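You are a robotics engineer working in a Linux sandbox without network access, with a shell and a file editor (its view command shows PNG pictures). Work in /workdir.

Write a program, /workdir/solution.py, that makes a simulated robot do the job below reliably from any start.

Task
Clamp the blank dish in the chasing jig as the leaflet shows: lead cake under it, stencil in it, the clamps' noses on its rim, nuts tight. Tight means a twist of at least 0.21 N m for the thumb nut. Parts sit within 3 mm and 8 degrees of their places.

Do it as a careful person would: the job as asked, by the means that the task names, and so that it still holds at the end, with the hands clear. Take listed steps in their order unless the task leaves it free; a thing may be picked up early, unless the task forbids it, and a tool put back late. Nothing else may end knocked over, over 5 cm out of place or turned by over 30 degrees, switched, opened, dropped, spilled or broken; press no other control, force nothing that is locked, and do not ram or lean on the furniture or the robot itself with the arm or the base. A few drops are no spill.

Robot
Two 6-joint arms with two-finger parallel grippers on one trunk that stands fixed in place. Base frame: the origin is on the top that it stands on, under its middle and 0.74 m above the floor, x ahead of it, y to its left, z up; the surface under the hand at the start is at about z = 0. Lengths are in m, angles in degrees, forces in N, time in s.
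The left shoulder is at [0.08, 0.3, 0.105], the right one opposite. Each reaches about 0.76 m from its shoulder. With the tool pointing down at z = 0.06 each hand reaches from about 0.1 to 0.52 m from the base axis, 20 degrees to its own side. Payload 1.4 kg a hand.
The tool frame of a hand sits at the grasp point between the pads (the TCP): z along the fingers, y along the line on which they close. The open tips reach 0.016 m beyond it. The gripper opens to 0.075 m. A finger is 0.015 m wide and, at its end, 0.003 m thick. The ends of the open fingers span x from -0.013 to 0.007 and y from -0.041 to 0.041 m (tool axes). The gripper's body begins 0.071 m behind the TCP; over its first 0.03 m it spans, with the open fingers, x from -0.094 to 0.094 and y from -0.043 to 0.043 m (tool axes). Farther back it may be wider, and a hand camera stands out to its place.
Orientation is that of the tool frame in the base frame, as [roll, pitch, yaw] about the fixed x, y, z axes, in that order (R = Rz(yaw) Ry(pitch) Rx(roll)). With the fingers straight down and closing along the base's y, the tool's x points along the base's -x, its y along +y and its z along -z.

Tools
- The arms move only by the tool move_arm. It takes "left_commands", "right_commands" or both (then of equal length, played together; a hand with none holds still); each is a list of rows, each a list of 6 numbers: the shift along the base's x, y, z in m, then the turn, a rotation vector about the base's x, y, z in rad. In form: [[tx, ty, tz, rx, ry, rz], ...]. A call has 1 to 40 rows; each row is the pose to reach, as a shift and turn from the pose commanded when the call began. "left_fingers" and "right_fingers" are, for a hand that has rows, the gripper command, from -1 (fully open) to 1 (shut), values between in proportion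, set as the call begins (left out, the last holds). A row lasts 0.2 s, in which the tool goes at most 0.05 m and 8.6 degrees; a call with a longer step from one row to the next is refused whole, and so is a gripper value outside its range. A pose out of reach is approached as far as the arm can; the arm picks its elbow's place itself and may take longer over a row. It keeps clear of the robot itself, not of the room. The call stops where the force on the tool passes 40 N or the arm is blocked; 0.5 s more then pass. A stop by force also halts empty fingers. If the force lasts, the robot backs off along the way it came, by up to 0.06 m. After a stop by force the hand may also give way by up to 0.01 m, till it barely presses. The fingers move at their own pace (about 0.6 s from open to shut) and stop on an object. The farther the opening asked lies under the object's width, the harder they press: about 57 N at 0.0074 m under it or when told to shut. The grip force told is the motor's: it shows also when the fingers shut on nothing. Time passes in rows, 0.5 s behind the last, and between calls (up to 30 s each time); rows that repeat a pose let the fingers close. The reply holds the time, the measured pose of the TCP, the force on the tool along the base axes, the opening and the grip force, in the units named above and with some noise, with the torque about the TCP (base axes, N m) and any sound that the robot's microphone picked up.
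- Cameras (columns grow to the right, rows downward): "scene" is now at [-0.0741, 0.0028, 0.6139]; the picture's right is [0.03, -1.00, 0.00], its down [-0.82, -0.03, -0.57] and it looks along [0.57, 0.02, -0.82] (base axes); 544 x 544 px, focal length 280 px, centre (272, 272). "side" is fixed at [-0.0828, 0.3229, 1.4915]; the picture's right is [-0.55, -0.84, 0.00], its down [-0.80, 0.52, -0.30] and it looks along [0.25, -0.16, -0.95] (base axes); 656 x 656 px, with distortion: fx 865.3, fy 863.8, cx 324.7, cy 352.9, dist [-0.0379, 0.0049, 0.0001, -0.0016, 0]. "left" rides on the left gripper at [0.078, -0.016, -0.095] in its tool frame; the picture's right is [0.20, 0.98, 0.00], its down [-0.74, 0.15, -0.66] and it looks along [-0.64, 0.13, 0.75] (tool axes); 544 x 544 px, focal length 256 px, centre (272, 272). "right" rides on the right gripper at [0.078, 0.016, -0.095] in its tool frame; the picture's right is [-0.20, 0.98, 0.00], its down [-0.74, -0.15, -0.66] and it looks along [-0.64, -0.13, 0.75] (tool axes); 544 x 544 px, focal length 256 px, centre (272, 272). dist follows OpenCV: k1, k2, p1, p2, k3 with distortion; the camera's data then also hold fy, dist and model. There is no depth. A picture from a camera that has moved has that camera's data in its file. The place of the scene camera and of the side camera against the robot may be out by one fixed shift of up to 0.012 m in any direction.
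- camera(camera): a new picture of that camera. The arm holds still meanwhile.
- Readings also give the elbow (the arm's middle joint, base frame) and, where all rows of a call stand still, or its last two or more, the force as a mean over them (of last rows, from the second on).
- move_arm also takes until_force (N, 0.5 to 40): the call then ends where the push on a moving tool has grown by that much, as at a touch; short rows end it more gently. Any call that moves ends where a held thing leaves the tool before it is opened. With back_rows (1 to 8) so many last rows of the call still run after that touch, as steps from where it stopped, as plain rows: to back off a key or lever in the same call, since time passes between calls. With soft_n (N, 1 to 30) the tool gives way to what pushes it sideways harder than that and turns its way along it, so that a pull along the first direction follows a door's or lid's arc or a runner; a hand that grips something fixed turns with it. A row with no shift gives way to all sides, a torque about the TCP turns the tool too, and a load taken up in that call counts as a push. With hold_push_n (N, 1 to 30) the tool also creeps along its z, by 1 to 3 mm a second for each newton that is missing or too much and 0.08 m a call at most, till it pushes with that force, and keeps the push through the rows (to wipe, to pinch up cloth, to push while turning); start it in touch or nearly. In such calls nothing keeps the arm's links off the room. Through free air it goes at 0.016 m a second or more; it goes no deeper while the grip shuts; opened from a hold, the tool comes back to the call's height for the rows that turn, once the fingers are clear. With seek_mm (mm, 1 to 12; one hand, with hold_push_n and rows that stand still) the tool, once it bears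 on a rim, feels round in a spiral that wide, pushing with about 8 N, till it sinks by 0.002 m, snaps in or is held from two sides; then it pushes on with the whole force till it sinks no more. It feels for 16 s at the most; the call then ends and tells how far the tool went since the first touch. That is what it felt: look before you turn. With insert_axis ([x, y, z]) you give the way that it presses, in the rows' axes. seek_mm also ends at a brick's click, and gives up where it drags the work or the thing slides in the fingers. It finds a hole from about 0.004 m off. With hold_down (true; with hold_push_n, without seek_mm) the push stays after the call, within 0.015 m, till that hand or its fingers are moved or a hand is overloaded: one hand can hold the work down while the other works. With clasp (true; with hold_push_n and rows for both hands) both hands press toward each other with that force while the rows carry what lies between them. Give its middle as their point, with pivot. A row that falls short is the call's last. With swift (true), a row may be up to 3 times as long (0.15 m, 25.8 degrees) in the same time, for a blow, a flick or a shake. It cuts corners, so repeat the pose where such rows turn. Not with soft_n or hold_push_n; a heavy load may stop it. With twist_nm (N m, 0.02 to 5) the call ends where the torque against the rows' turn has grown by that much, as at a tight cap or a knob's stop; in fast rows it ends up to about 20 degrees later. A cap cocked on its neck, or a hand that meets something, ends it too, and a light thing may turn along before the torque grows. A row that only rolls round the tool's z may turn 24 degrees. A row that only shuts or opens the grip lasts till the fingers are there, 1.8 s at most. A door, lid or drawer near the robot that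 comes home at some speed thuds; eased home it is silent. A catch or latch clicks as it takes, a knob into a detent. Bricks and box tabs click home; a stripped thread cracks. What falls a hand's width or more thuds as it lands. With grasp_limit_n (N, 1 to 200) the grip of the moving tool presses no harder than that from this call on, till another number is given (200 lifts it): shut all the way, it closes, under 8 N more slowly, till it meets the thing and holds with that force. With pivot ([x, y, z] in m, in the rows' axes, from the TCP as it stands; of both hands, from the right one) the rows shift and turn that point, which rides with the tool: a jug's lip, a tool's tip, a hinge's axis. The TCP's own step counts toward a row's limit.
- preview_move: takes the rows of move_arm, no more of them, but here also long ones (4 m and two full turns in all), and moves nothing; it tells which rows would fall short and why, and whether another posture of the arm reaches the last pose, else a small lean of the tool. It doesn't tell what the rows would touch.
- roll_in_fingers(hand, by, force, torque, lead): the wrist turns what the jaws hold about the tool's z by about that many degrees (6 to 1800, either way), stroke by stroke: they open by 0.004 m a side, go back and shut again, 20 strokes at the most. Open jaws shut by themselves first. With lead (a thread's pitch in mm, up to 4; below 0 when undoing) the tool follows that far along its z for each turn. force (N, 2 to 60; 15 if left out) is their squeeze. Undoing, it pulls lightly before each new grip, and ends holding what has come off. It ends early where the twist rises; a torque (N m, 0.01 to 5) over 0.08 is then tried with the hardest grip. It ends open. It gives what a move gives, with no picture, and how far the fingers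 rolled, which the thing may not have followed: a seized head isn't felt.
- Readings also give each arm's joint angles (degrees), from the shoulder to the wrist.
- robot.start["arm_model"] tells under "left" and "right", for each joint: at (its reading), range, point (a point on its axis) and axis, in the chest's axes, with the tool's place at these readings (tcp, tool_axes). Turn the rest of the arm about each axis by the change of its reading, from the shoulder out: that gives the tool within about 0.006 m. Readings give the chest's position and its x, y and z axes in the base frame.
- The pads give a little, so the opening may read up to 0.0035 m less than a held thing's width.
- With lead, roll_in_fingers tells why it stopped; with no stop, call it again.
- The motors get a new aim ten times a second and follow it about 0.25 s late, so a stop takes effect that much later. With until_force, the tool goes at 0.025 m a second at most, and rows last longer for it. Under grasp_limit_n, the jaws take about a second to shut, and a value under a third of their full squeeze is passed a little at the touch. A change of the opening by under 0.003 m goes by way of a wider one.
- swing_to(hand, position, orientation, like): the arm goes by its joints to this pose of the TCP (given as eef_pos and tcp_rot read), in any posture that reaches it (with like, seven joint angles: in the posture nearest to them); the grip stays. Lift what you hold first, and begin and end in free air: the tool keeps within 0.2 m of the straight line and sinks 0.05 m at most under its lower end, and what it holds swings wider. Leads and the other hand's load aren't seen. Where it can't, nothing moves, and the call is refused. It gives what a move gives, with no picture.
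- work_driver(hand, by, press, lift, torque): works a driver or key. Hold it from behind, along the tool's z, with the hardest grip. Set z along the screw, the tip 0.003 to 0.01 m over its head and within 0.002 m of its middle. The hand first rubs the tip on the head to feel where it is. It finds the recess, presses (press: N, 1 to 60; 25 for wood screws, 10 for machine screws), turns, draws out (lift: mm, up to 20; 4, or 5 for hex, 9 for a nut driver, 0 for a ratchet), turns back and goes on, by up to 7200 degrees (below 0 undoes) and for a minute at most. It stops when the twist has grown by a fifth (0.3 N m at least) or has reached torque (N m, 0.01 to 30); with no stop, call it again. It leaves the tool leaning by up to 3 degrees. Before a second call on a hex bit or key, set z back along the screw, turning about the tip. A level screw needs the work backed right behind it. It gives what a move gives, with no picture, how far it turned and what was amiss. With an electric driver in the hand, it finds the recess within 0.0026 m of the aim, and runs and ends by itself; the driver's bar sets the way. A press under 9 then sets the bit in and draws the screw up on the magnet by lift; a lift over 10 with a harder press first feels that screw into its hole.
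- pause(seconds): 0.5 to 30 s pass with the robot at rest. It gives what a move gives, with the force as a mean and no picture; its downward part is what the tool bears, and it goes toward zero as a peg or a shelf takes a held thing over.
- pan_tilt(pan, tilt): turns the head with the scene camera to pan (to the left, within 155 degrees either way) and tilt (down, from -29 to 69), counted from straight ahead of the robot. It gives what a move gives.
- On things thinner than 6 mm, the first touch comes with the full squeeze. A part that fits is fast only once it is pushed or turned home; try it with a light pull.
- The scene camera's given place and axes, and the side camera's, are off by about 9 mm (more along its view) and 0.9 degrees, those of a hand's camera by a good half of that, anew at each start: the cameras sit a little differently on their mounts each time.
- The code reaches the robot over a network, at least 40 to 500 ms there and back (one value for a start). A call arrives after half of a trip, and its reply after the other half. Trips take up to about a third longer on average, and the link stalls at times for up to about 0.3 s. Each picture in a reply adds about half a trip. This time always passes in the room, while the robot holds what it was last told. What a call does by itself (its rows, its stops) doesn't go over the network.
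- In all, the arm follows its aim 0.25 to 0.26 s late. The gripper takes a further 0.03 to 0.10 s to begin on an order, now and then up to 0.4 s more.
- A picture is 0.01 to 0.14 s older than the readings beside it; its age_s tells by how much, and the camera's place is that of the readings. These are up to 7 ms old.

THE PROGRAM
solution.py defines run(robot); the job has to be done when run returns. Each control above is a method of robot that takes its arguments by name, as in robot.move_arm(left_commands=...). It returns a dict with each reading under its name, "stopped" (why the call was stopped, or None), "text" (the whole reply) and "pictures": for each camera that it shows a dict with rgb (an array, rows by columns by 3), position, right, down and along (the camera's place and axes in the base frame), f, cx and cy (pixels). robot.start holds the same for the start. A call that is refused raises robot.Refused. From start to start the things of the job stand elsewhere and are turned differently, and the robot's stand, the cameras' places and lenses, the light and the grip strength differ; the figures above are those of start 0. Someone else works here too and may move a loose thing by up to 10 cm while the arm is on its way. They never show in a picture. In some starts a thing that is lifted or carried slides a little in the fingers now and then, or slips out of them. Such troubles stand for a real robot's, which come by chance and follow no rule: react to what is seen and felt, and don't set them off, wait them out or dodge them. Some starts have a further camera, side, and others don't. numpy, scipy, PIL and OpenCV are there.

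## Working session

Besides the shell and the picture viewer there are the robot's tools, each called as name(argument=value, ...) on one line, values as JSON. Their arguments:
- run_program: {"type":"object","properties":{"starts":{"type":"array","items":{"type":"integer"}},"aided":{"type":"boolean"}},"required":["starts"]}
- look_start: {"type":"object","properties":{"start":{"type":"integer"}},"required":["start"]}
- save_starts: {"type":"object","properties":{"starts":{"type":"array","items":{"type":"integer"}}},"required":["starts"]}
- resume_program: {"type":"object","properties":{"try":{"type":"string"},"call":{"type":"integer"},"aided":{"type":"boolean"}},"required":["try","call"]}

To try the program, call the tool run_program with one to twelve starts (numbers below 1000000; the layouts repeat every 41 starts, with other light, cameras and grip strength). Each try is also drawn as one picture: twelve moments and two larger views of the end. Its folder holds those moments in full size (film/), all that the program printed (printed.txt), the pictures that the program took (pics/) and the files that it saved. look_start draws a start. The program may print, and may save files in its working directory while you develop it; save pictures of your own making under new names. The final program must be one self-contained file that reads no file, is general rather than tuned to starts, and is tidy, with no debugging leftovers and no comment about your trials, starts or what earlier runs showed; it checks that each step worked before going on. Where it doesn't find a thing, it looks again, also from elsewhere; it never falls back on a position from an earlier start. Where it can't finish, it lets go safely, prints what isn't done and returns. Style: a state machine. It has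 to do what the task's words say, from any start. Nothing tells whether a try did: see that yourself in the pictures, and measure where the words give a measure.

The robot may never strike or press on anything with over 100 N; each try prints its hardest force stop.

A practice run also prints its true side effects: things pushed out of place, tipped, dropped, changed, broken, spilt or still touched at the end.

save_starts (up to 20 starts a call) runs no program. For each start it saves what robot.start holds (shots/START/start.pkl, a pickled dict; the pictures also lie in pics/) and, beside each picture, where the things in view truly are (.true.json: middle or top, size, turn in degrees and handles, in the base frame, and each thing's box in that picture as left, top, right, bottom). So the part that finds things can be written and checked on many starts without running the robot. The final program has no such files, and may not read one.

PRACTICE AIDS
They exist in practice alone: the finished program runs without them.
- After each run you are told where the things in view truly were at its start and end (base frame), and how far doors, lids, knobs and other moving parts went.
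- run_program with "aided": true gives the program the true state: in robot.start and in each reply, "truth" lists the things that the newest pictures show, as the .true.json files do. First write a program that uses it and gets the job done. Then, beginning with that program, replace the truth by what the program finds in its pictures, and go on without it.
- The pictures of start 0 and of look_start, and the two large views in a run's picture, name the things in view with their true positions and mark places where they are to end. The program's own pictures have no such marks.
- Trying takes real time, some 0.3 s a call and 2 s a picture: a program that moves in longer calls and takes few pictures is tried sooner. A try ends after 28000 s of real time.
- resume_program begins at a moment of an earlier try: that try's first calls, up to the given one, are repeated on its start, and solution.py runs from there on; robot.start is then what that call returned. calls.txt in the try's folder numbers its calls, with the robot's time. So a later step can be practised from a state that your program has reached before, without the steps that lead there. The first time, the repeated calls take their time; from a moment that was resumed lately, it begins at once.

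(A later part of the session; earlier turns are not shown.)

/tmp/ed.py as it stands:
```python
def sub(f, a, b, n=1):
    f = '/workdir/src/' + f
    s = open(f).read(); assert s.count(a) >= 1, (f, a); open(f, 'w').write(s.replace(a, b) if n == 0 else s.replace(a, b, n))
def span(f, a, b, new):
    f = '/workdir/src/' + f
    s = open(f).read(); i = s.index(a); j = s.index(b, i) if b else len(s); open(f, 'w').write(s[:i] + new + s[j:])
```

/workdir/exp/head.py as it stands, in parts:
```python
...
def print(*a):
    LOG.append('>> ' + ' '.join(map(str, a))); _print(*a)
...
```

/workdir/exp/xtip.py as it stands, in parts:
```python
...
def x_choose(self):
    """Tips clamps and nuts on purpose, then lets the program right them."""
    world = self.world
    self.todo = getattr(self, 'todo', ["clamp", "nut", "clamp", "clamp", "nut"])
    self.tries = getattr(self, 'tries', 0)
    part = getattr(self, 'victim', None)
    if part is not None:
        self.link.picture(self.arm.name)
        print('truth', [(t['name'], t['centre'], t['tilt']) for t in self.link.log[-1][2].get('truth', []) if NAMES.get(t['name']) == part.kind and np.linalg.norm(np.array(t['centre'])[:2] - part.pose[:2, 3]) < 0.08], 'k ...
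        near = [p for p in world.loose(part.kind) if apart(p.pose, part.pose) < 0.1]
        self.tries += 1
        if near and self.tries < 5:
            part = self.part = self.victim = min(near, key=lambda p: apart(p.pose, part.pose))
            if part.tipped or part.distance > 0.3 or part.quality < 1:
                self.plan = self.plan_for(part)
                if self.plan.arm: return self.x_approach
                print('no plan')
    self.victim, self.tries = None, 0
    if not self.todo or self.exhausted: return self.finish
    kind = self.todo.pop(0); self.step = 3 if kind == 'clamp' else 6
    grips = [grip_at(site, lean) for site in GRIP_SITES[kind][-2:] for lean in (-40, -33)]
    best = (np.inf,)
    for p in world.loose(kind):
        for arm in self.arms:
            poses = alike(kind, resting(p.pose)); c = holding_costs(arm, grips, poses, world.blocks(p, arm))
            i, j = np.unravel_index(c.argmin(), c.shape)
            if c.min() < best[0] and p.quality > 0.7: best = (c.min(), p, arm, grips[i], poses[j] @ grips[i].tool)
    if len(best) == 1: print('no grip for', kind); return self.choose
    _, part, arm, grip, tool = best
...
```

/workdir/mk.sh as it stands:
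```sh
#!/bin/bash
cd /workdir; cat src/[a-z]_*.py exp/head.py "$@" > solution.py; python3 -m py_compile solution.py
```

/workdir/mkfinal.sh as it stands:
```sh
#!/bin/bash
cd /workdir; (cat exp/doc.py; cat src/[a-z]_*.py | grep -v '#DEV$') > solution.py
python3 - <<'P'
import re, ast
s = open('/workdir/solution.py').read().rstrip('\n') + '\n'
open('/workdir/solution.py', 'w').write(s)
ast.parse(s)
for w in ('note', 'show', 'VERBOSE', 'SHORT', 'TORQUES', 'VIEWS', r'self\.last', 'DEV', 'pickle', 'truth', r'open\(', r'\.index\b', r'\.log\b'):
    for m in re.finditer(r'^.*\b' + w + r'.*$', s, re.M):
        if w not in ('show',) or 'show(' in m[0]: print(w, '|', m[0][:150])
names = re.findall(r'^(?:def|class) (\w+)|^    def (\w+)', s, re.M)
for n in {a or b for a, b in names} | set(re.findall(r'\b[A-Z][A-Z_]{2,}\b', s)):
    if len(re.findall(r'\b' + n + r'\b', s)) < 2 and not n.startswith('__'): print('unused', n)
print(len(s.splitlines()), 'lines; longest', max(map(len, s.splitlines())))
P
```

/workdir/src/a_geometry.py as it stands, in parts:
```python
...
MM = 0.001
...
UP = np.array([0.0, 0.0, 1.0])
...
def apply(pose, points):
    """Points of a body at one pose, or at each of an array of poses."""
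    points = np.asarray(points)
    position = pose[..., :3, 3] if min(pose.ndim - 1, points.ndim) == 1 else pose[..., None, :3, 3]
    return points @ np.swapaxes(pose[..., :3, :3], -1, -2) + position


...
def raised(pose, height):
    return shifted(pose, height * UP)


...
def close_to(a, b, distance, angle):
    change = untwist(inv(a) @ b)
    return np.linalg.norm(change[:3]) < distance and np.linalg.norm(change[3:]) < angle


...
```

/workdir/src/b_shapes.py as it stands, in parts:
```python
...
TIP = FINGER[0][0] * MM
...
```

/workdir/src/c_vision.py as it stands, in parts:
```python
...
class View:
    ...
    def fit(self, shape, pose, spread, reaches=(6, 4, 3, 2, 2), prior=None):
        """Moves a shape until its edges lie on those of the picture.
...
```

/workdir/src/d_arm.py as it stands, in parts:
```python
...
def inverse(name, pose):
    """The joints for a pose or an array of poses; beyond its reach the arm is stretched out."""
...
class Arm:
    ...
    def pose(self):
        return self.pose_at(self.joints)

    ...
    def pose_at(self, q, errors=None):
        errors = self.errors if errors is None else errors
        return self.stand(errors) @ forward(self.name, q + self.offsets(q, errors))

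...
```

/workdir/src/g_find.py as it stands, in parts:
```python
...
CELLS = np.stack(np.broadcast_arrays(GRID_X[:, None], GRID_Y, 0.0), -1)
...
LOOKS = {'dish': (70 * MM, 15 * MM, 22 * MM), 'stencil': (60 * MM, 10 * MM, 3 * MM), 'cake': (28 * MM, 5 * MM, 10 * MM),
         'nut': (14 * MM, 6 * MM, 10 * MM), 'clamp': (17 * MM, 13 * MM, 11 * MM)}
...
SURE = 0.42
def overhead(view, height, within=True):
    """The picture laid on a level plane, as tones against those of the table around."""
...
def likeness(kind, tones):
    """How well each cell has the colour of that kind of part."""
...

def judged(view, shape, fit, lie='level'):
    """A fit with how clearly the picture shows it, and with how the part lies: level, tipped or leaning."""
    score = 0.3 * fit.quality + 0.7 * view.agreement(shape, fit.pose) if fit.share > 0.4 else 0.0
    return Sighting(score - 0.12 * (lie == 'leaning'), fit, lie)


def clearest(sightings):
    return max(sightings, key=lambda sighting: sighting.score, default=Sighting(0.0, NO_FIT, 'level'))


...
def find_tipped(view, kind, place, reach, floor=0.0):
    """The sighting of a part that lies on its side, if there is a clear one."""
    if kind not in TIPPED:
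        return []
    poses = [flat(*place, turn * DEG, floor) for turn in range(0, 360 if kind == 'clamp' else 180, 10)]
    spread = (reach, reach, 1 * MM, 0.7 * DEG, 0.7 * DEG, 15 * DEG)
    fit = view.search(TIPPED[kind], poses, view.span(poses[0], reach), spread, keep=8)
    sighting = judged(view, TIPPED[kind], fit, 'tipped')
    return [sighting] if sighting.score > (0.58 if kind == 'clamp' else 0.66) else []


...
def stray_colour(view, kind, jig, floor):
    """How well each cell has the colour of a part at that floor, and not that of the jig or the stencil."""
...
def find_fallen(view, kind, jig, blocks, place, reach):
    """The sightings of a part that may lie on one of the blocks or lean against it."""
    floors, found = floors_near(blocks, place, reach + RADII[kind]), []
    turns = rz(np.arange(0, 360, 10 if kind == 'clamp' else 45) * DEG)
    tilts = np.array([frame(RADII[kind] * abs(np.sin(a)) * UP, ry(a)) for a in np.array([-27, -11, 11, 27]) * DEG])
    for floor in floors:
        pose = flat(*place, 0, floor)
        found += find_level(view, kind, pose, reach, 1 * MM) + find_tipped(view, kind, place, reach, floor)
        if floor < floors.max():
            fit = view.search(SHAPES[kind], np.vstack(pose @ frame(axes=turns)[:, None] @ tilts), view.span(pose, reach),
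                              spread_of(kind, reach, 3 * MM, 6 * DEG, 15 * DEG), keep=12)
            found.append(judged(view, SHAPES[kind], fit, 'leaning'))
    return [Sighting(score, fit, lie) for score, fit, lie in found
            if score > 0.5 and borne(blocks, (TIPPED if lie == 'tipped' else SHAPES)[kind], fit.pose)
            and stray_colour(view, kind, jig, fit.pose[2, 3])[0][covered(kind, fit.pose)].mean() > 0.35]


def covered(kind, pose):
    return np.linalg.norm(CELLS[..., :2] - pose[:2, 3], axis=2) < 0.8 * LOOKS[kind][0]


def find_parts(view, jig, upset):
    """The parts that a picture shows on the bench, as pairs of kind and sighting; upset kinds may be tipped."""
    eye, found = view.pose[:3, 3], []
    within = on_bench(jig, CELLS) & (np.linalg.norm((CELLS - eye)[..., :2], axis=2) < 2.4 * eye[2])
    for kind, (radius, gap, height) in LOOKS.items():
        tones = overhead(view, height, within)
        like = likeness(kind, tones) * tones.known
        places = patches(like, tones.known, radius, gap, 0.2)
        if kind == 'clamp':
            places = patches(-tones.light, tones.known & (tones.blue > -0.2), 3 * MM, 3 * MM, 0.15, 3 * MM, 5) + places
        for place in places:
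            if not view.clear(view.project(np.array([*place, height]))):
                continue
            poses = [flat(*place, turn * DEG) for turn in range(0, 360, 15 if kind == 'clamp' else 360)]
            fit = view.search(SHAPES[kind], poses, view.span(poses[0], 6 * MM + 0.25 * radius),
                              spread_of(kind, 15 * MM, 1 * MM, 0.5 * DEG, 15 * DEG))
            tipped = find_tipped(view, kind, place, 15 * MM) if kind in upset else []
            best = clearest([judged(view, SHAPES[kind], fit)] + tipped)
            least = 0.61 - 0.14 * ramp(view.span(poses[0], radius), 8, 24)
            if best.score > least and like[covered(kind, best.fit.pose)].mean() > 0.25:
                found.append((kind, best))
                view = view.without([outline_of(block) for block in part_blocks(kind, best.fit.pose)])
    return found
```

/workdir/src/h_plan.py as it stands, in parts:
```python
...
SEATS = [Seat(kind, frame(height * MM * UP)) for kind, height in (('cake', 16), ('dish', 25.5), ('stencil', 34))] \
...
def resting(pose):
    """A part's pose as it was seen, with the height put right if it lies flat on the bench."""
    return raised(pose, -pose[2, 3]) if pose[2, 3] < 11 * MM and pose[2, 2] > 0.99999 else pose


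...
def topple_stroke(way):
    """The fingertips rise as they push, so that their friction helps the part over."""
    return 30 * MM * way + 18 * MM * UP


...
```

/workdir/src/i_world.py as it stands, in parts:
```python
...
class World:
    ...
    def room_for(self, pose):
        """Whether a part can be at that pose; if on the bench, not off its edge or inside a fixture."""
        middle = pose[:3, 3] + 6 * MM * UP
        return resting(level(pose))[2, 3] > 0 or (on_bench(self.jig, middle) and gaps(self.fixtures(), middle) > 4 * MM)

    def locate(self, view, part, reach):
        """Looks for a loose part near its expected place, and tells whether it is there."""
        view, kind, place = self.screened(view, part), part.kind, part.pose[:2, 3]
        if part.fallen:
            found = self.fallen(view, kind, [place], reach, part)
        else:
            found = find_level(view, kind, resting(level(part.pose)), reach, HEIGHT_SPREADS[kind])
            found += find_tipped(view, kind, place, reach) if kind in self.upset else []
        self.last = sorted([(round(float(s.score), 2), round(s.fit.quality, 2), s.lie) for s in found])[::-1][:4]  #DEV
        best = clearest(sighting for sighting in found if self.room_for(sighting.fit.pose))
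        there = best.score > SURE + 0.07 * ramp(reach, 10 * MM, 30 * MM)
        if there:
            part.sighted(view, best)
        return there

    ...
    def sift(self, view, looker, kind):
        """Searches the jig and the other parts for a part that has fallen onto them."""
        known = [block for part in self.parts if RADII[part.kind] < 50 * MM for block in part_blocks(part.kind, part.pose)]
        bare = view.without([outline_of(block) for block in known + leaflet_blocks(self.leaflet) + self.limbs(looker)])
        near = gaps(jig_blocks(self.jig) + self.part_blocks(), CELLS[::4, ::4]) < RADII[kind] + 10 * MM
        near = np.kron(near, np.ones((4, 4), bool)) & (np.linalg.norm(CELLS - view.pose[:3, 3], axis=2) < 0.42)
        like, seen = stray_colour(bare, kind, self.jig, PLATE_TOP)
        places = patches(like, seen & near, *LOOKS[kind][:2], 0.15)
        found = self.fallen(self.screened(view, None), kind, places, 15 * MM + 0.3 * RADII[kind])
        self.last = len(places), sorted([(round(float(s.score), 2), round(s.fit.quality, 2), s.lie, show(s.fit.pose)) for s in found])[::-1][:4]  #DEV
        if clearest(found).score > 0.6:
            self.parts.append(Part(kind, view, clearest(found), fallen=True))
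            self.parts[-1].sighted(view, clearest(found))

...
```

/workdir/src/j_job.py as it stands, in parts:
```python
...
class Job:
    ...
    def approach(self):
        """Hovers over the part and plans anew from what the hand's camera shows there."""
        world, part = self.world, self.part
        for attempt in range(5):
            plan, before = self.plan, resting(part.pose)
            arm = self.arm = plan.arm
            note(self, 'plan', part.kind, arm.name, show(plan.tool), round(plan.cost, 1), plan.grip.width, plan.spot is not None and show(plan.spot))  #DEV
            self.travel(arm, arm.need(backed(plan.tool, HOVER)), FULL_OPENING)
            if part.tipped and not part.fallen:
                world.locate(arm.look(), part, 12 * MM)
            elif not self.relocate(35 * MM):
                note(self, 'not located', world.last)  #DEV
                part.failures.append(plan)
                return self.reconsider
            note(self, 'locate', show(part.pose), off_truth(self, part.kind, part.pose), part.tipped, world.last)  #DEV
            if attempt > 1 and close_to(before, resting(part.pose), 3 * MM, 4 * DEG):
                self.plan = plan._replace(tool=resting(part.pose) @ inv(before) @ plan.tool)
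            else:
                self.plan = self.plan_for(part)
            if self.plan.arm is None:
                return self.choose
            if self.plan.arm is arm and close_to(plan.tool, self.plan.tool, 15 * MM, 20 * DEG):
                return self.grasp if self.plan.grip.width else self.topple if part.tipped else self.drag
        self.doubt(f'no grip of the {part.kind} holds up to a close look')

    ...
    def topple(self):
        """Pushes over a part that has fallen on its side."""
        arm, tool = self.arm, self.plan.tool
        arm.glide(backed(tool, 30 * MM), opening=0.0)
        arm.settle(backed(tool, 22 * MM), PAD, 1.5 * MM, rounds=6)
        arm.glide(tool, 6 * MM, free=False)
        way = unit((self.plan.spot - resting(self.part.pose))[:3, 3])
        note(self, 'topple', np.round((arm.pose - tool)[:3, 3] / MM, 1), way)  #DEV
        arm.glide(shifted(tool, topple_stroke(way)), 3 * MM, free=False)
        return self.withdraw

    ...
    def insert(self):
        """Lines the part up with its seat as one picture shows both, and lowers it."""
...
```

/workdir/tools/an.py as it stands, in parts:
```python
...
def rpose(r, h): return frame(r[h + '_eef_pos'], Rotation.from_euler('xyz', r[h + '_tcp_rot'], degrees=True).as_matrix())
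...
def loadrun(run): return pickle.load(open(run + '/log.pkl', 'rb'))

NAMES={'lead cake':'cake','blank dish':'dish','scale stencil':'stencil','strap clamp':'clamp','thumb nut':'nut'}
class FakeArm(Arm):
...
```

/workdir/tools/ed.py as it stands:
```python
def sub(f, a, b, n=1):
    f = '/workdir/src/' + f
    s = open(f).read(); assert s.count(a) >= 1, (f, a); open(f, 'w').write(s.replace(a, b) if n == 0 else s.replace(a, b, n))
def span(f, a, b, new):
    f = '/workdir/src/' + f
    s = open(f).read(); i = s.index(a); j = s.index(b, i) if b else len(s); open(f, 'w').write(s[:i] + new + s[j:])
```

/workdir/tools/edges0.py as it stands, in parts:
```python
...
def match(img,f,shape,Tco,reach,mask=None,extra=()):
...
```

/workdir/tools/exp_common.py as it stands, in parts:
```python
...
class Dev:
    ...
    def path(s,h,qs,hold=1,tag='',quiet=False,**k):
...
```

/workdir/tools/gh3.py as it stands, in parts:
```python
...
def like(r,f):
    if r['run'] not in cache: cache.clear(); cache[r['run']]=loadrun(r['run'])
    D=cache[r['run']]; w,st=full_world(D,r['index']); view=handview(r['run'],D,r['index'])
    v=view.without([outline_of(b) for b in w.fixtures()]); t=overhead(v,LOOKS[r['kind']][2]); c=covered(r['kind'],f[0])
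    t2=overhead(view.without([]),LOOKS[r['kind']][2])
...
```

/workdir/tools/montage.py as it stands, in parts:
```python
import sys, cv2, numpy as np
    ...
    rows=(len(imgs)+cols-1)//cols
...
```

```bash
cd /workdir && export OMP_NUM_THREADS=1 OPENBLAS_NUM_THREADS=1 && python3 - <<'P'
import sys
sys.path.insert(0,'tools')
from ed import *
sub('g_find.py', '''    return [sighting] if sighting.score > (0.58 if kind == 'clamp' else 0.66) else []
''', '''    if sighting.score < SURE:
        return []
    tones = overhead(view, floor + LOOKS[kind][2])
    return [sighting] if (likeness(kind, tones) * tones.known)[covered(kind, fit.pose)].mean() > 0.25 else []
''')
sub('g_find.py', "The sighting of a part that lies on its side, if there is a clear one.", "The sighting of a part that lies on its side, if one has its outline and its colour.")
sub('i_world.py', '''        best = clearest(sighting for sighting in found if self.room_for(sighting.fit.pose))
''', '''        best = clearest(sighting._replace(score=sighting.score + 0.06 * (part.tipped and sighting.lie == 'tipped'))
                        for sighting in found if self.room_for(sighting.fit.pose))
''')
sub('i_world.py', "        if clearest(found).score > 0.6:", "        if clearest(found).score > (0.6 if kind == 'clamp' else 0.72):")
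sub('j_job.py', "plan, before = self.plan, resting(part.pose)", "plan, before, tipped = self.plan, resting(part.pose), part.tipped")
sub('j_job.py', "            if part.tipped and not part.fallen:", "            if tipped and not part.fallen:")
sub('j_job.py', "            if attempt > 1 and close_to(before,", "            if attempt > 1 and part.tipped == tipped and close_to(before,")
sub('j_job.py', '''        """Pushes over a part that has fallen on its side."""
        arm, tool = self.arm, self.plan.tool
''', '''        """Pushes over a part that has fallen on its side, at another height with each try."""
        arm, tool = self.arm, raised(self.plan.tool, (2, 0, -3)[len(self.part.failures) % 3] * MM)
''')
P
grep -n "failures" src/*.py | cut -c1-170
```

```text
src/h_plan.py:107:            cost += sum(2.0 for tried in part.failures if tried.arm is arm and tried.grip is grip)
src/h_plan.py:159:        later = DRAG_COST + 4 * len(part.failures) + min(
src/h_plan.py:184:        costs += sum(3.0 for tried in part.failures if tried.arm is arm and tried.spot is not None
src/i_world.py:12:        self.seat, self.failures, self.misses, self.relays, self.doubts = None, [], 0, 0, 0
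src/j_job.py:119:        for part in misplaced or sorted(parts, key=lambda part: len(part.failures) - 3 * min(part.quality, 0.8)):
src/j_job.py:148:                part.failures.append(plan)
src/j_job.py:181:        arm, tool = self.arm, raised(self.plan.tool, (2, 0, -3)[len(self.part.failures) % 3] * MM)
src/j_job.py:197:        part.failures.append(self.plan)
src/j_job.py:237:            part.failures.append(self.plan)
src/j_job.py:303:        leeway = LEEWAYS[part.kind] + min(len(part.failures), 3) * 0.2 * MM
src/j_job.py:372:            part.failures.append(self.plan)
src/j_job.py:379:            if len(part.failures) % 3 == 0 or self.exhausted:
src/j_job.py:509:            return plan_topple(self.world, part) if len(part.failures) < 12 else NO_PLAN
src/j_job.py:511:        if plan.cost > 35 and len(part.failures) < 8:
```

```bash
cd /workdir && sed -i 's/\["clamp", "nut", "clamp", "clamp", "nut"\]/["clamp", "clamp", "nut", "clamp", "nut"]/; s/for lean in (-40, -33)/for lean in (-36, -30)/' exp/xtip.py && ./mk.sh exp/xtip.py
```

```text
(no output)
```

run_program(starts=[2,22,43], aided=true)

```text
start 2: the program ran to its end; ended at 713 s after 249 calls; force stops 0; side effects: none; picture: runs/029_start2/film.png
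truly, at the start (base frame, m): lead cake middle [0.385, -0.011, 0.007], turned -161.0 degrees; blank dish middle [0.204, -0.071, 0.016], turned -102.0 degrees; scale stencil middle [0.372, 0.148, 0.018], turned -83.0 degrees; strap clamp middle [0.192, -0.39, 0.006], turned -143.0 degrees; strap clamp middle [0.214, -0.494, 0.006], turned 158.0 degrees; strap clamp middle [0.336, -0.597, 0.006], turned -48.0 degrees; thumb nut middle [0.064, -0.484, 0.008], turned 169.0 degrees; thumb nut middle [0.437, -0.695, 0.008], turned 86.0 degrees; thumb nut middle [0.102, -0.625, 0.008], turned -2.0 degrees
truly, at the end (base frame, m): lead cake middle [0.385, -0.011, 0.007], turned -161.0 degrees; blank dish middle [0.204, -0.071, 0.016], turned -102.0 degrees; scale stencil middle [0.351, 0.084, 0.018], turned -84.0 degrees; strap clamp middle [0.192, -0.39, 0.006], turned -143.0 degrees; strap clamp middle [0.531, 0.045, 0.006], turned -141.0 degrees; strap clamp middle [0.526, -0.649, 0.006], turned 54.0 degrees; thumb nut middle [0.417, -0.607, 0.008], turned -65.0 degrees; thumb nut middle [0.437, -0.695, 0.008], turned 86.0 degrees; thumb nut middle [0.222, -0.679, 0.008], turned -50.0 degrees
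l'), (0.57, 0.55, 'level'), (0.48, 0.51, 'tipped')]
truth [('strap clamp', [0.499, -0.635, 0.01], 90)] known True tipped True [(0.84, 0.95, 'level')]
truth [('strap clamp', [0.5, -0.635, 0.01], 90)] known True tipped True [(0.54, 0.53, 'tipped'), (0.3, 0.31, 'level'), (0.29, 0.3, 'level'), (0.28, 0.28, 'level')]
truth [('strap clamp', [0.504, -0.638, 0.01], 90)] known True tipped True [(0.82, 0.97, 'level')]
truth [('strap clamp', [0.526, -0.649, 0.006], 0)] known True tipped False [(0.59, 0.62, 'level'), (0.58, 0.61, 'level'), (0.42, 0.4, 'level')]
truth [('thumb nut', [0.403, -0.593, 0.013], 90)] known True tipped True [(0.78, 0.9, 'tipped'), (0.68, 0.68, 'level')]
truth [('thumb nut', [0.417, -0.607, 0.008], 0)] known True tipped False [(0.88, 0.84, 'level'), (0.44, 0.43, 'tipped')]
truth [('strap clamp', [0.507, 0.07, 0.01], 90)] known True tipped True [(0.79, 0.86, 'tipped'), (0.48, 0.42, 'level'), (0.47, 0.41, 'level'), (0.45, 0.43, 'level')]
truth [('strap clamp', [0.513, 0.066, 0.01], 90)] known True tipped True [(0.81, 0.92, 'tipped'), (0.45, 0.44, 'level'), (0.44, 0.42, 'level'), (0.41, 0.44, 'level')]
truth [('strap clamp', [0.516, 0.064, 0.01], 90)] known True tipped True [(0.78, 0.88, 'tipped'), (0.49, 0.51, 'level'), (0.49, 0.5, 'level'), (0.42, 0.44, 'level')]
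truth [('strap clamp', [0.517, 0.063, 0.01], 90)] known True tipped True [(0.8, 0.89, 'tipped'), (0.51, 0.55, 'level'), (0.51, 0.55, 'level'), (0.44, 0.49, 'level')]
truth [('strap clamp', [0.531, 0.045, 0.006], 180)] known True tipped False [(0.65, 0.74, 'level'), (0.65, 0.74, 'level'), (0.45, 0.47, 'level')]
truth [('thumb nut', [0.228, -0.698, 0.013], 90)] known True tipped True [(0.75, 0.85, 'tipped'), (0.52, 0.44, 'level')]
solution.py:1136: RuntimeWarning: Mean of empty slice.
  return [sighting] if (likeness(kind, tones) * tones.known)[covered(kind, fit.pose)].mean() > 0.25 else []
  ret = ret.dtype.type(ret / rcount)
truth [('thumb nut', [0.222, -0.679, 0.008], 180)] known True tipped False [(0.79, 0.76, 'level'), (0.53, 0.41, 'tipped')]
Not done: a cake is not in its place; a dish is not in its place; a stencil is not in its place; a clamp is not in its place; a clamp is not in its place; a clamp is not in its place; a nut is not in its place; a nut is not in its place; a nut is not in its place.

start 22: the program ran to its end; ended at 506 s after 179 calls; force stops 0; side effects: none; picture: runs/029_start22/film.png
truly, at the start (base frame, m): lead cake middle [0.168, 0.702, 0.007], turned 22.0 degrees; blank dish middle [0.128, 0.478, 0.016], turned -171.0 degrees; scale stencil middle [0.388, 0.611, 0.018], turned 152.0 degrees; strap clamp middle [0.308, 0.053, 0.006], turned -110.0 degrees; strap clamp middle [0.471, 0.022, 0.006], turned 158.0 degrees; strap clamp middle [0.179, 0.153, 0.006], turned -8.0 degrees; thumb nut middle [0.453, 0.179, 0.008], turned 69.0 degrees; thumb nut middle [0.292, 0.153, 0.008], turned -162.0 degrees; thumb nut middle [0.238, -0.104, 0.008], turned 126.0 degrees; jig leaflet middle [0.592, 0.276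, 0.133], turned -90.0 degrees
truly, at the end (base frame, m): lead cake middle [0.168, 0.702, 0.007], turned 22.0 degrees; blank dish middle [0.128, 0.478, 0.016], turned -171.0 degrees; scale stencil middle [0.388, 0.611, 0.018], turned 152.0 degrees; strap clamp middle [0.447, -0.113, 0.006], turned 108.0 degrees; strap clamp middle [0.471, 0.022, 0.006], turned 158.0 degrees; strap clamp middle [0.183, 0.152, 0.006], turned -8.0 degrees; thumb nut middle [0.453, 0.179, 0.008], turned 69.0 degrees; thumb nut middle [0.229, 0.821, 0.008], turned 60.0 degrees; thumb nut middle [0.311, 0.019, 0.008], turned -157.0 degrees
truth [('strap clamp', [0.463, -0.108, 0.01], 90)] known True tipped True [(0.74, 0.73, 'tipped'), (0.46, 0.51, 'level'), (0.46, 0.5, 'level'), (0.43, 0.44, 'level')]
truth [('strap clamp', [0.447, -0.113, 0.006], 180)] known True tipped False [(0.78, 0.73, 'level'), (0.76, 0.67, 'level'), (0.57, 0.48, 'tipped'), (0.49, 0.52, 'level')]
choose: the left arm stopped: out of reach
truth [('thumb nut', [0.325, 0.033, 0.013], 90)] known True tipped True [(0.91, 0.97, 'tipped'), (0.77, 0.72, 'level')]
truth [('thumb nut', [0.325, 0.033, 0.013], 90)] known True tipped True [(0.83, 0.83, 'tipped'), (0.38, 0.42, 'level')]
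truth [('thumb nut', [0.311, 0.019, 0.008], 180)] known True tipped False [(0.88, 0.91, 'level'), (0.52, 0.46, 'tipped')]
choose: the fingers did not close on the clamp
truth [('thumb nut', [0.225, 0.799, 0.013], 90)] known True tipped True [(0.08, 0.1, 'level'), (0.08, 0.1, 'level'), (0.08, 0.1, 'level')]
truth [('thumb nut', [0.229, 0.821, 0.008], 0)] known True tipped False [(0.92, 1.0, 'level'), (0.72, 0.66, 'tipped')]
Not done: a cake is not in its place; a dish is not in its place; a stencil is not in its place; a clamp is not in its place; a clamp is not in its place; a clamp is not in its place; a nut is not in its place; a nut is not in its place; a nut is not in its place.

start 43: the program ran to its end; ended at 468 s after 150 calls; force stops 0; side effects: none; picture: runs/029_start43/film.png
truly, at the start (base frame, m): lead cake middle [0.385, -0.011, 0.007], turned -161.0 degrees; blank dish middle [0.204, -0.071, 0.016], turned -102.0 degrees; scale stencil middle [0.372, 0.148, 0.018], turned -83.0 degrees; strap clamp middle [0.192, -0.39, 0.006], turned -143.0 degrees; strap clamp middle [0.214, -0.494, 0.006], turned 158.0 degrees; strap clamp middle [0.336, -0.597, 0.006], turned -48.0 degrees; thumb nut middle [0.064, -0.484, 0.008], turned 169.0 degrees; thumb nut middle [0.437, -0.695, 0.008], turned 86.0 degrees; thumb nut middle [0.102, -0.625, 0.008], turned -2.0 degrees
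truly, at the end (base frame, m): lead cake middle [0.385, -0.011, 0.007], turned -161.0 degrees; blank dish middle [0.204, -0.071, 0.016], turned -102.0 degrees; scale stencil middle [0.372, 0.148, 0.018], turned -83.0 degrees; strap clamp middle [0.564, -0.574, 0.006], turned -105.0 degrees; strap clamp middle [0.27, -0.487, 0.006], turned 149.0 degrees; strap clamp middle [0.336, -0.597, 0.006], turned -48.0 degrees; thumb nut middle [0.565, 0.134, 0.008], turned 54.0 degrees; thumb nut middle [0.437, -0.695, 0.008], turned 86.0 degrees; thumb nut middle [0.102, -0.625, 0.008], turned -2.0 degrees
truth [('strap clamp', [0.541, -0.563, 0.01], 90)] known True tipped True [(0.7, 0.81, 'tipped'), (0.51, 0.57, 'level'), (0.51, 0.57, 'level'), (0.45, 0.44, 'level')]
truth [('strap clamp', [0.543, -0.565, 0.01], 90)] known True tipped True [(0.74, 0.84, 'tipped'), (0.4, 0.39, 'level'), (0.4, 0.37, 'level'), (0.33, 0.34, 'level')]
truth [('strap clamp', [0.564, -0.574, 0.006], 0)] known True tipped False [(0.78, 0.83, 'level'), (0.78, 0.83, 'level'), (0.55, 0.53, 'level')]
choose: the clamp is not where it was
truth [('thumb nut', [0.151, 0.132, 0.013], 90)] known True tipped True [(0.91, 0.97, 'tipped'), (0.64, 0.54, 'level')]
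truth [('thumb nut', [0.156, 0.152, 0.008], 0)] known True tipped False [(0.88, 0.86, 'level')]
truth [('thumb nut', [0.545, 0.139, 0.013], 90)] known True tipped True [(0.78, 0.86, 'tipped'), (0.54, 0.45, 'level')]
truth [('thumb nut', [0.545, 0.139, 0.013], 90)] known True tipped True [(0.82, 0.93, 'tipped'), (0.54, 0.43, 'level')]
truth [('thumb nut', [0.565, 0.134, 0.008], 0)] known True tipped False [(0.88, 0.96, 'level'), (0.56, 0.52, 'tipped')]
Not done: a cake is not in its place; a dish is not in its place; a stencil is not in its place; a clamp is not in its place; a clamp is not in its place; a clamp is not in its place; a nut is not in its place; a nut is not in its place; a nut is not in its place.
```

```bash
cd /workdir && export OMP_NUM_THREADS=1 OPENBLAS_NUM_THREADS=1 && cat > /tmp/q7.py <<'P'
import sys,re; sys.path.insert(0,'/workdir/tools')
from an import *
for run in sorted(glob.glob('runs/02[89]_start*')):
    D=loadrun(run); L=open(run+'/notes.txt').read().split('\n')
    for k,l in enumerate(L):
        m=re.match(r'(\d+) t\d+ topple \[(.*?)\] \[(.*?)\]',l)
        if not m: continue
        i=int(m[1]); st=[s for s in D['states'] if s['n']<=i][-1]; h=st['arm']; kind=SEATS[st['step']].kind
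        a=FakeArm(h,D['log'][i][2]); a.errors=st['arms'][h]['errors']; a.home=st['arms'][h]['home']
        way=np.array(m[3].split(),float)
        def tr(j): 
            T=[t for t in D['log'][j][2].get('truth',[]) if NAMES.get(t['name'])==kind]; return min(T,key=lambda t:np.linalg.norm(np.array(t['centre'])-P0[:3,3]))
        P0=a.pose_at(inverse(h,rpose(D['log'][i][2],h))); P1=a.pose_at(inverse(h,rpose(D['log'][i+1][2],h)))
        cams=[j for j,l in enumerate(D['log']) if l[0]=='camera']
        t0=tr(max(j for j in cams if j<i)); t1=tr(min(j for j in cams if j>i)); c=np.array(t0['centre']); side=np.cross(UP,way)
        f=lambda P:np.round(np.array([way,side,UP])@(apply(P,TIP*UP)-c*[1,1,0])*1e3,1)
        print(run[5:],i,kind,'tip',f(P0),'->',f(P1),'z',np.round(np.array([way,side,UP])@P0[:3,2],2),'y',np.round(np.array([way,side,UP])@P0[:3,1],2),'moved %.0f'%((np.array(t1['centre'])-c)@way*1e3),t1['tilt'])
P
python3 /tmp/q7.py; grep -B5 "not where it was" runs/029_start43/notes.txt | cut -c1-200; grep -B4 "did not close" runs/029_start22/notes.txt | cut -c1-200
```

```text
028_start12 71 clamp tip [-20.3  -1.8  11. ] -> [ 8.2  1.9 17.2] z [-0.   -0.26 -0.97] y [ 1.  0. -0.] moved 21 180
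028_start12 98 nut tip [-18.1  -3.8  13. ] -> [11.1 -2.4 32.4] z [ 0.  0. -1.] y [-1.   -0.01 -0.  ] moved 18 0
028_start12 126 clamp tip [-17.2   1.9   7.3] -> [11.8  0.6 27.6] z [ 0. -0. -1.] y [ 1. -0.  0.] moved 17 180
028_start12 155 clamp tip [-15.4   0.4  13. ] -> [13.   1.6 29.4] z [ 0.51 -0.   -0.86] y [-0.  1. -0.] moved 2 90
028_start12 172 clamp tip [-19.5  -3.8  10.2] -> [10.9 -2.1 19.8] z [-0.   -0.5  -0.87] y [ 1. -0.  0.] moved 21 0
028_start12 201 nut tip [-14.5   1.4  13.9] -> [16.2  0.9 32.5] z [ 0.5   0.   -0.87] y [-0.85  0.16 -0.49] moved 22 0
028_start19 65 nut tip [-15.6   0.7  11.8] -> [15.   2.3 31.8] z [ 0.   -0.01 -1.  ] y [-0.25 -0.96  0.  ] moved 21 180
028_start19 94 nut tip [-22.4  -1.8  14.2] -> [ 8.6  0.  29.3] z [ 0.  0. -1.] y [-1.   -0.01 -0.  ] moved 20 0
028_start2 77 clamp tip [-17.9   4.1  10.3] -> [11.1  2.4 29. ] z [ 0.51 -0.   -0.86] y [0.   1.01 0.  ] moved 0 90
028_start22 66 clamp tip [-18.7  -1.1   6.5] -> [10.3 -2.5 26. ] z [ 0. -0. -1.] y [-1.    0.01 -0.  ] moved 16 0
028_start22 128 clamp tip [-13.1  -5.1  10.3] -> [14.9 -3.5 26.6] z [ 0.49 -0.13 -0.86] y [-0.78  0.39 -0.49] moved 20 90
028_start22 139 clamp tip [-12.8  -0.    9.8] -> [17.9 -2.7 27.5] z [ 0.49  0.13 -0.86] y [-0.87 -0.05 -0.5 ] moved 23 0
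029_start2 61 clamp tip [-18.   -2.6   9.4] -> [12.3 -5.3 24.1] z [ 0. -0. -1.] y [-1. -0. -0.] moved 16 180
029_start2 95 clamp tip [-18.8  -0.2  13.6] -> [ 9.7  1.8 31.7] z [ 0.51 -0.   -0.86] y [-0.  1. -0.] moved 1 90
029_start2 107 clamp tip [-14.8   2.7  11.5] -> [13.7  3.6 29. ] z [ 0.5  -0.   -0.86] y [0.85 0.17 0.5 ] moved 5 90
029_start2 122 clamp tip [-13.5   2.5   7.2] -> [13.7  0.7 24.9] z [ 0.48 -0.13 -0.87] y [-0.78  0.38 -0.49] moved 24 0
029_start2 150 nut tip [-18.6   3.4  17.1] -> [10.8  2.5 36.3] z [ 0.06  0.25 -0.97] y [ 0.97 -0.26 -0.  ] moved 20 0
029_start2 177 clamp tip [-17.2  -1.    8.6] -> [10.8 -1.1 26.7] z [ 0.48 -0.13 -0.87] y [-0.78  0.38 -0.49] moved 7 90
029_start2 188 clamp tip [-18.7   1.1   6.7] -> [11.5  1.  26.3] z [ 0.5  -0.   -0.87] y [-0.86  0.17 -0.49] moved 4 90
029_start2 200 clamp tip [-18.   -3.7  11.1] -> [11.8 -2.5 30.2] z [ 0.5  -0.   -0.87] y [-0.86  0.17 -0.49] moved 1 90
029_start2 215 clamp tip [-21.5   0.4  12.8] -> [ 6.   2.8 25.5] z [-0.    0.5  -0.87] y [-1.   -0.01 -0.  ] moved 23 180
029_start2 243 nut tip [-19.3  -2.9  16.9] -> [11.3 -1.6 31.9] z [-0. -0. -1.] y [-0.99 -0.    0.  ] moved 20 180
029_start22 69 clamp tip [-18.3  -4.1   7.6] -> [10.4 -4.8 27. ] z [ 0.01  0.   -1.  ] y [1.   0.   0.01] moved 17 180
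029_start22 104 nut tip [-16.6   2.7  15.1] -> [13.1  3.6 33.8] z [ 0.  0. -1.] y [ 1. -0.  0.] moved 0 90
029_start22 114 nut tip [-21.2  -3.8  15.2] -> [ 7.5 -3.5 30. ] z [-0. -0. -1.] y [-1.   -0.01  0.  ] moved 20 180
029_start22 173 nut tip [-14.3  -7.4  16. ] -> [16.7 -7.9 36.8] z [ 0.5   0.   -0.86] y [0.85 0.18 0.49] moved 22 0
029_start43 59 clamp tip [-16.9   3.4  13.2] -> [10.3  5.6 29.4] z [ 0.48  0.13 -0.86] y [0.77 0.39 0.5 ] moved 3 90
029_start43 70 clamp tip [-16.9   4.1   7. ] -> [13.3  3.2 27.6] z [ 0.48  0.13 -0.87] y [0.78 0.39 0.49] moved 23 0
029_start43 104 nut tip [-17.8   6.3  18.8] -> [10.4  4.5 36.5] z [ 0.07  0.25 -0.97] y [ 0.96 -0.26  0.01] moved 21 0
029_start43 134 nut tip [-21.4  -3.6  16.3] -> [ 8.3 -3.7 34. ] z [ 0.49 -0.13 -0.86] y [-0.78  0.39 -0.5 ] moved 0 90
029_start43 144 nut tip [-17.2  -4.9  14. ] -> [ 8.7 -3.4 30.8] z [ 0.49 -0.12 -0.86] y [-0.78  0.38 -0.5 ] moved 21 0
66 t212 topple
70 t221 topple [-0.5 -0.1 -1.9] [ 0.9  -0.44  0.  ]
71 t226 withdraw
74 t231 choose
>> truth [('strap clamp', [0.564, -0.574, 0.006], 0)] known True tipped False [(0.78, 0.83, 'level'), (0.78, 0.83, 'level'), (0.55, 0.53, 'level')]
>> choose: the clamp is not where it was
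118 t344 choose
>> truth [('thumb nut', [0.311, 0.019, 0.008], 180)] known True tipped False [(0.88, 0.91, 'level'), (0.52, 0.46, 'tipped')]
124 t374 locate [179.7 154.1  -1.6] [  0.    0.  170.6] off [ 1.1  1.  -1.6] yaw -1 tilt 0
146 t413 shut [-6.1  1.6 10.9 -0.1 -0.2 -0.8] 0.0001
>> choose: the fingers did not close on the clamp
```

```bash
cd /workdir && export OMP_NUM_THREADS=1 OPENBLAS_NUM_THREADS=1 && python3 - <<'P'
import sys
sys.path.insert(0,'tools')
from ed import *
sub('h_plan.py', "return 30 * MM * way + 18 * MM * UP", "return 32 * MM * way + 11 * MM * UP")
sub('j_job.py', "(2, 0, -3)[len(self.part.failures) % 3]", "(-2, 0, 3)[len(self.part.failures) % 3]")
span('g_find.py', "def covered(kind, pose):", "def find_parts(", '')
sub('g_find.py', "def judged(", '''def coloured(like, kind, pose):
    """The share of a part at that pose that has its colour."""
    inside = np.linalg.norm(CELLS[..., :2] - pose[:2, 3], axis=2) < 0.8 * LOOKS[kind][0]
    return like[inside].sum() / max(inside.sum(), 1)


def judged(''')
sub('g_find.py', "(likeness(kind, tones) * tones.known)[covered(kind, fit.pose)].mean() > 0.25", "coloured(likeness(kind, tones) * tones.known, kind, fit.pose) > 0.25")
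sub('g_find.py', "stray_colour(view, kind, jig, fit.pose[2, 3])[0][covered(kind, fit.pose)].mean() > 0.35", "coloured(stray_colour(view, kind, jig, fit.pose[2, 3])[0], kind, fit.pose) > 0.35")
sub('g_find.py', "like[covered(kind, best.fit.pose)].mean() > 0.25", "coloured(like, kind, best.fit.pose) > 0.25")
P
grep -n "covered" src/*.py; ./mkfinal.sh; ./mk.sh; cp -r src old/src_ctx10b
```

```text
\.log\b |     red, green, blue = np.moveaxis(np.log(np.maximum(view.sample(pixels), 0) + 4), 2, 0)
unused INTER_CUBIC
unused BORDER_REPLICATE
unused TCP
unused BORDER_CONSTANT
2161 lines; longest 127
```

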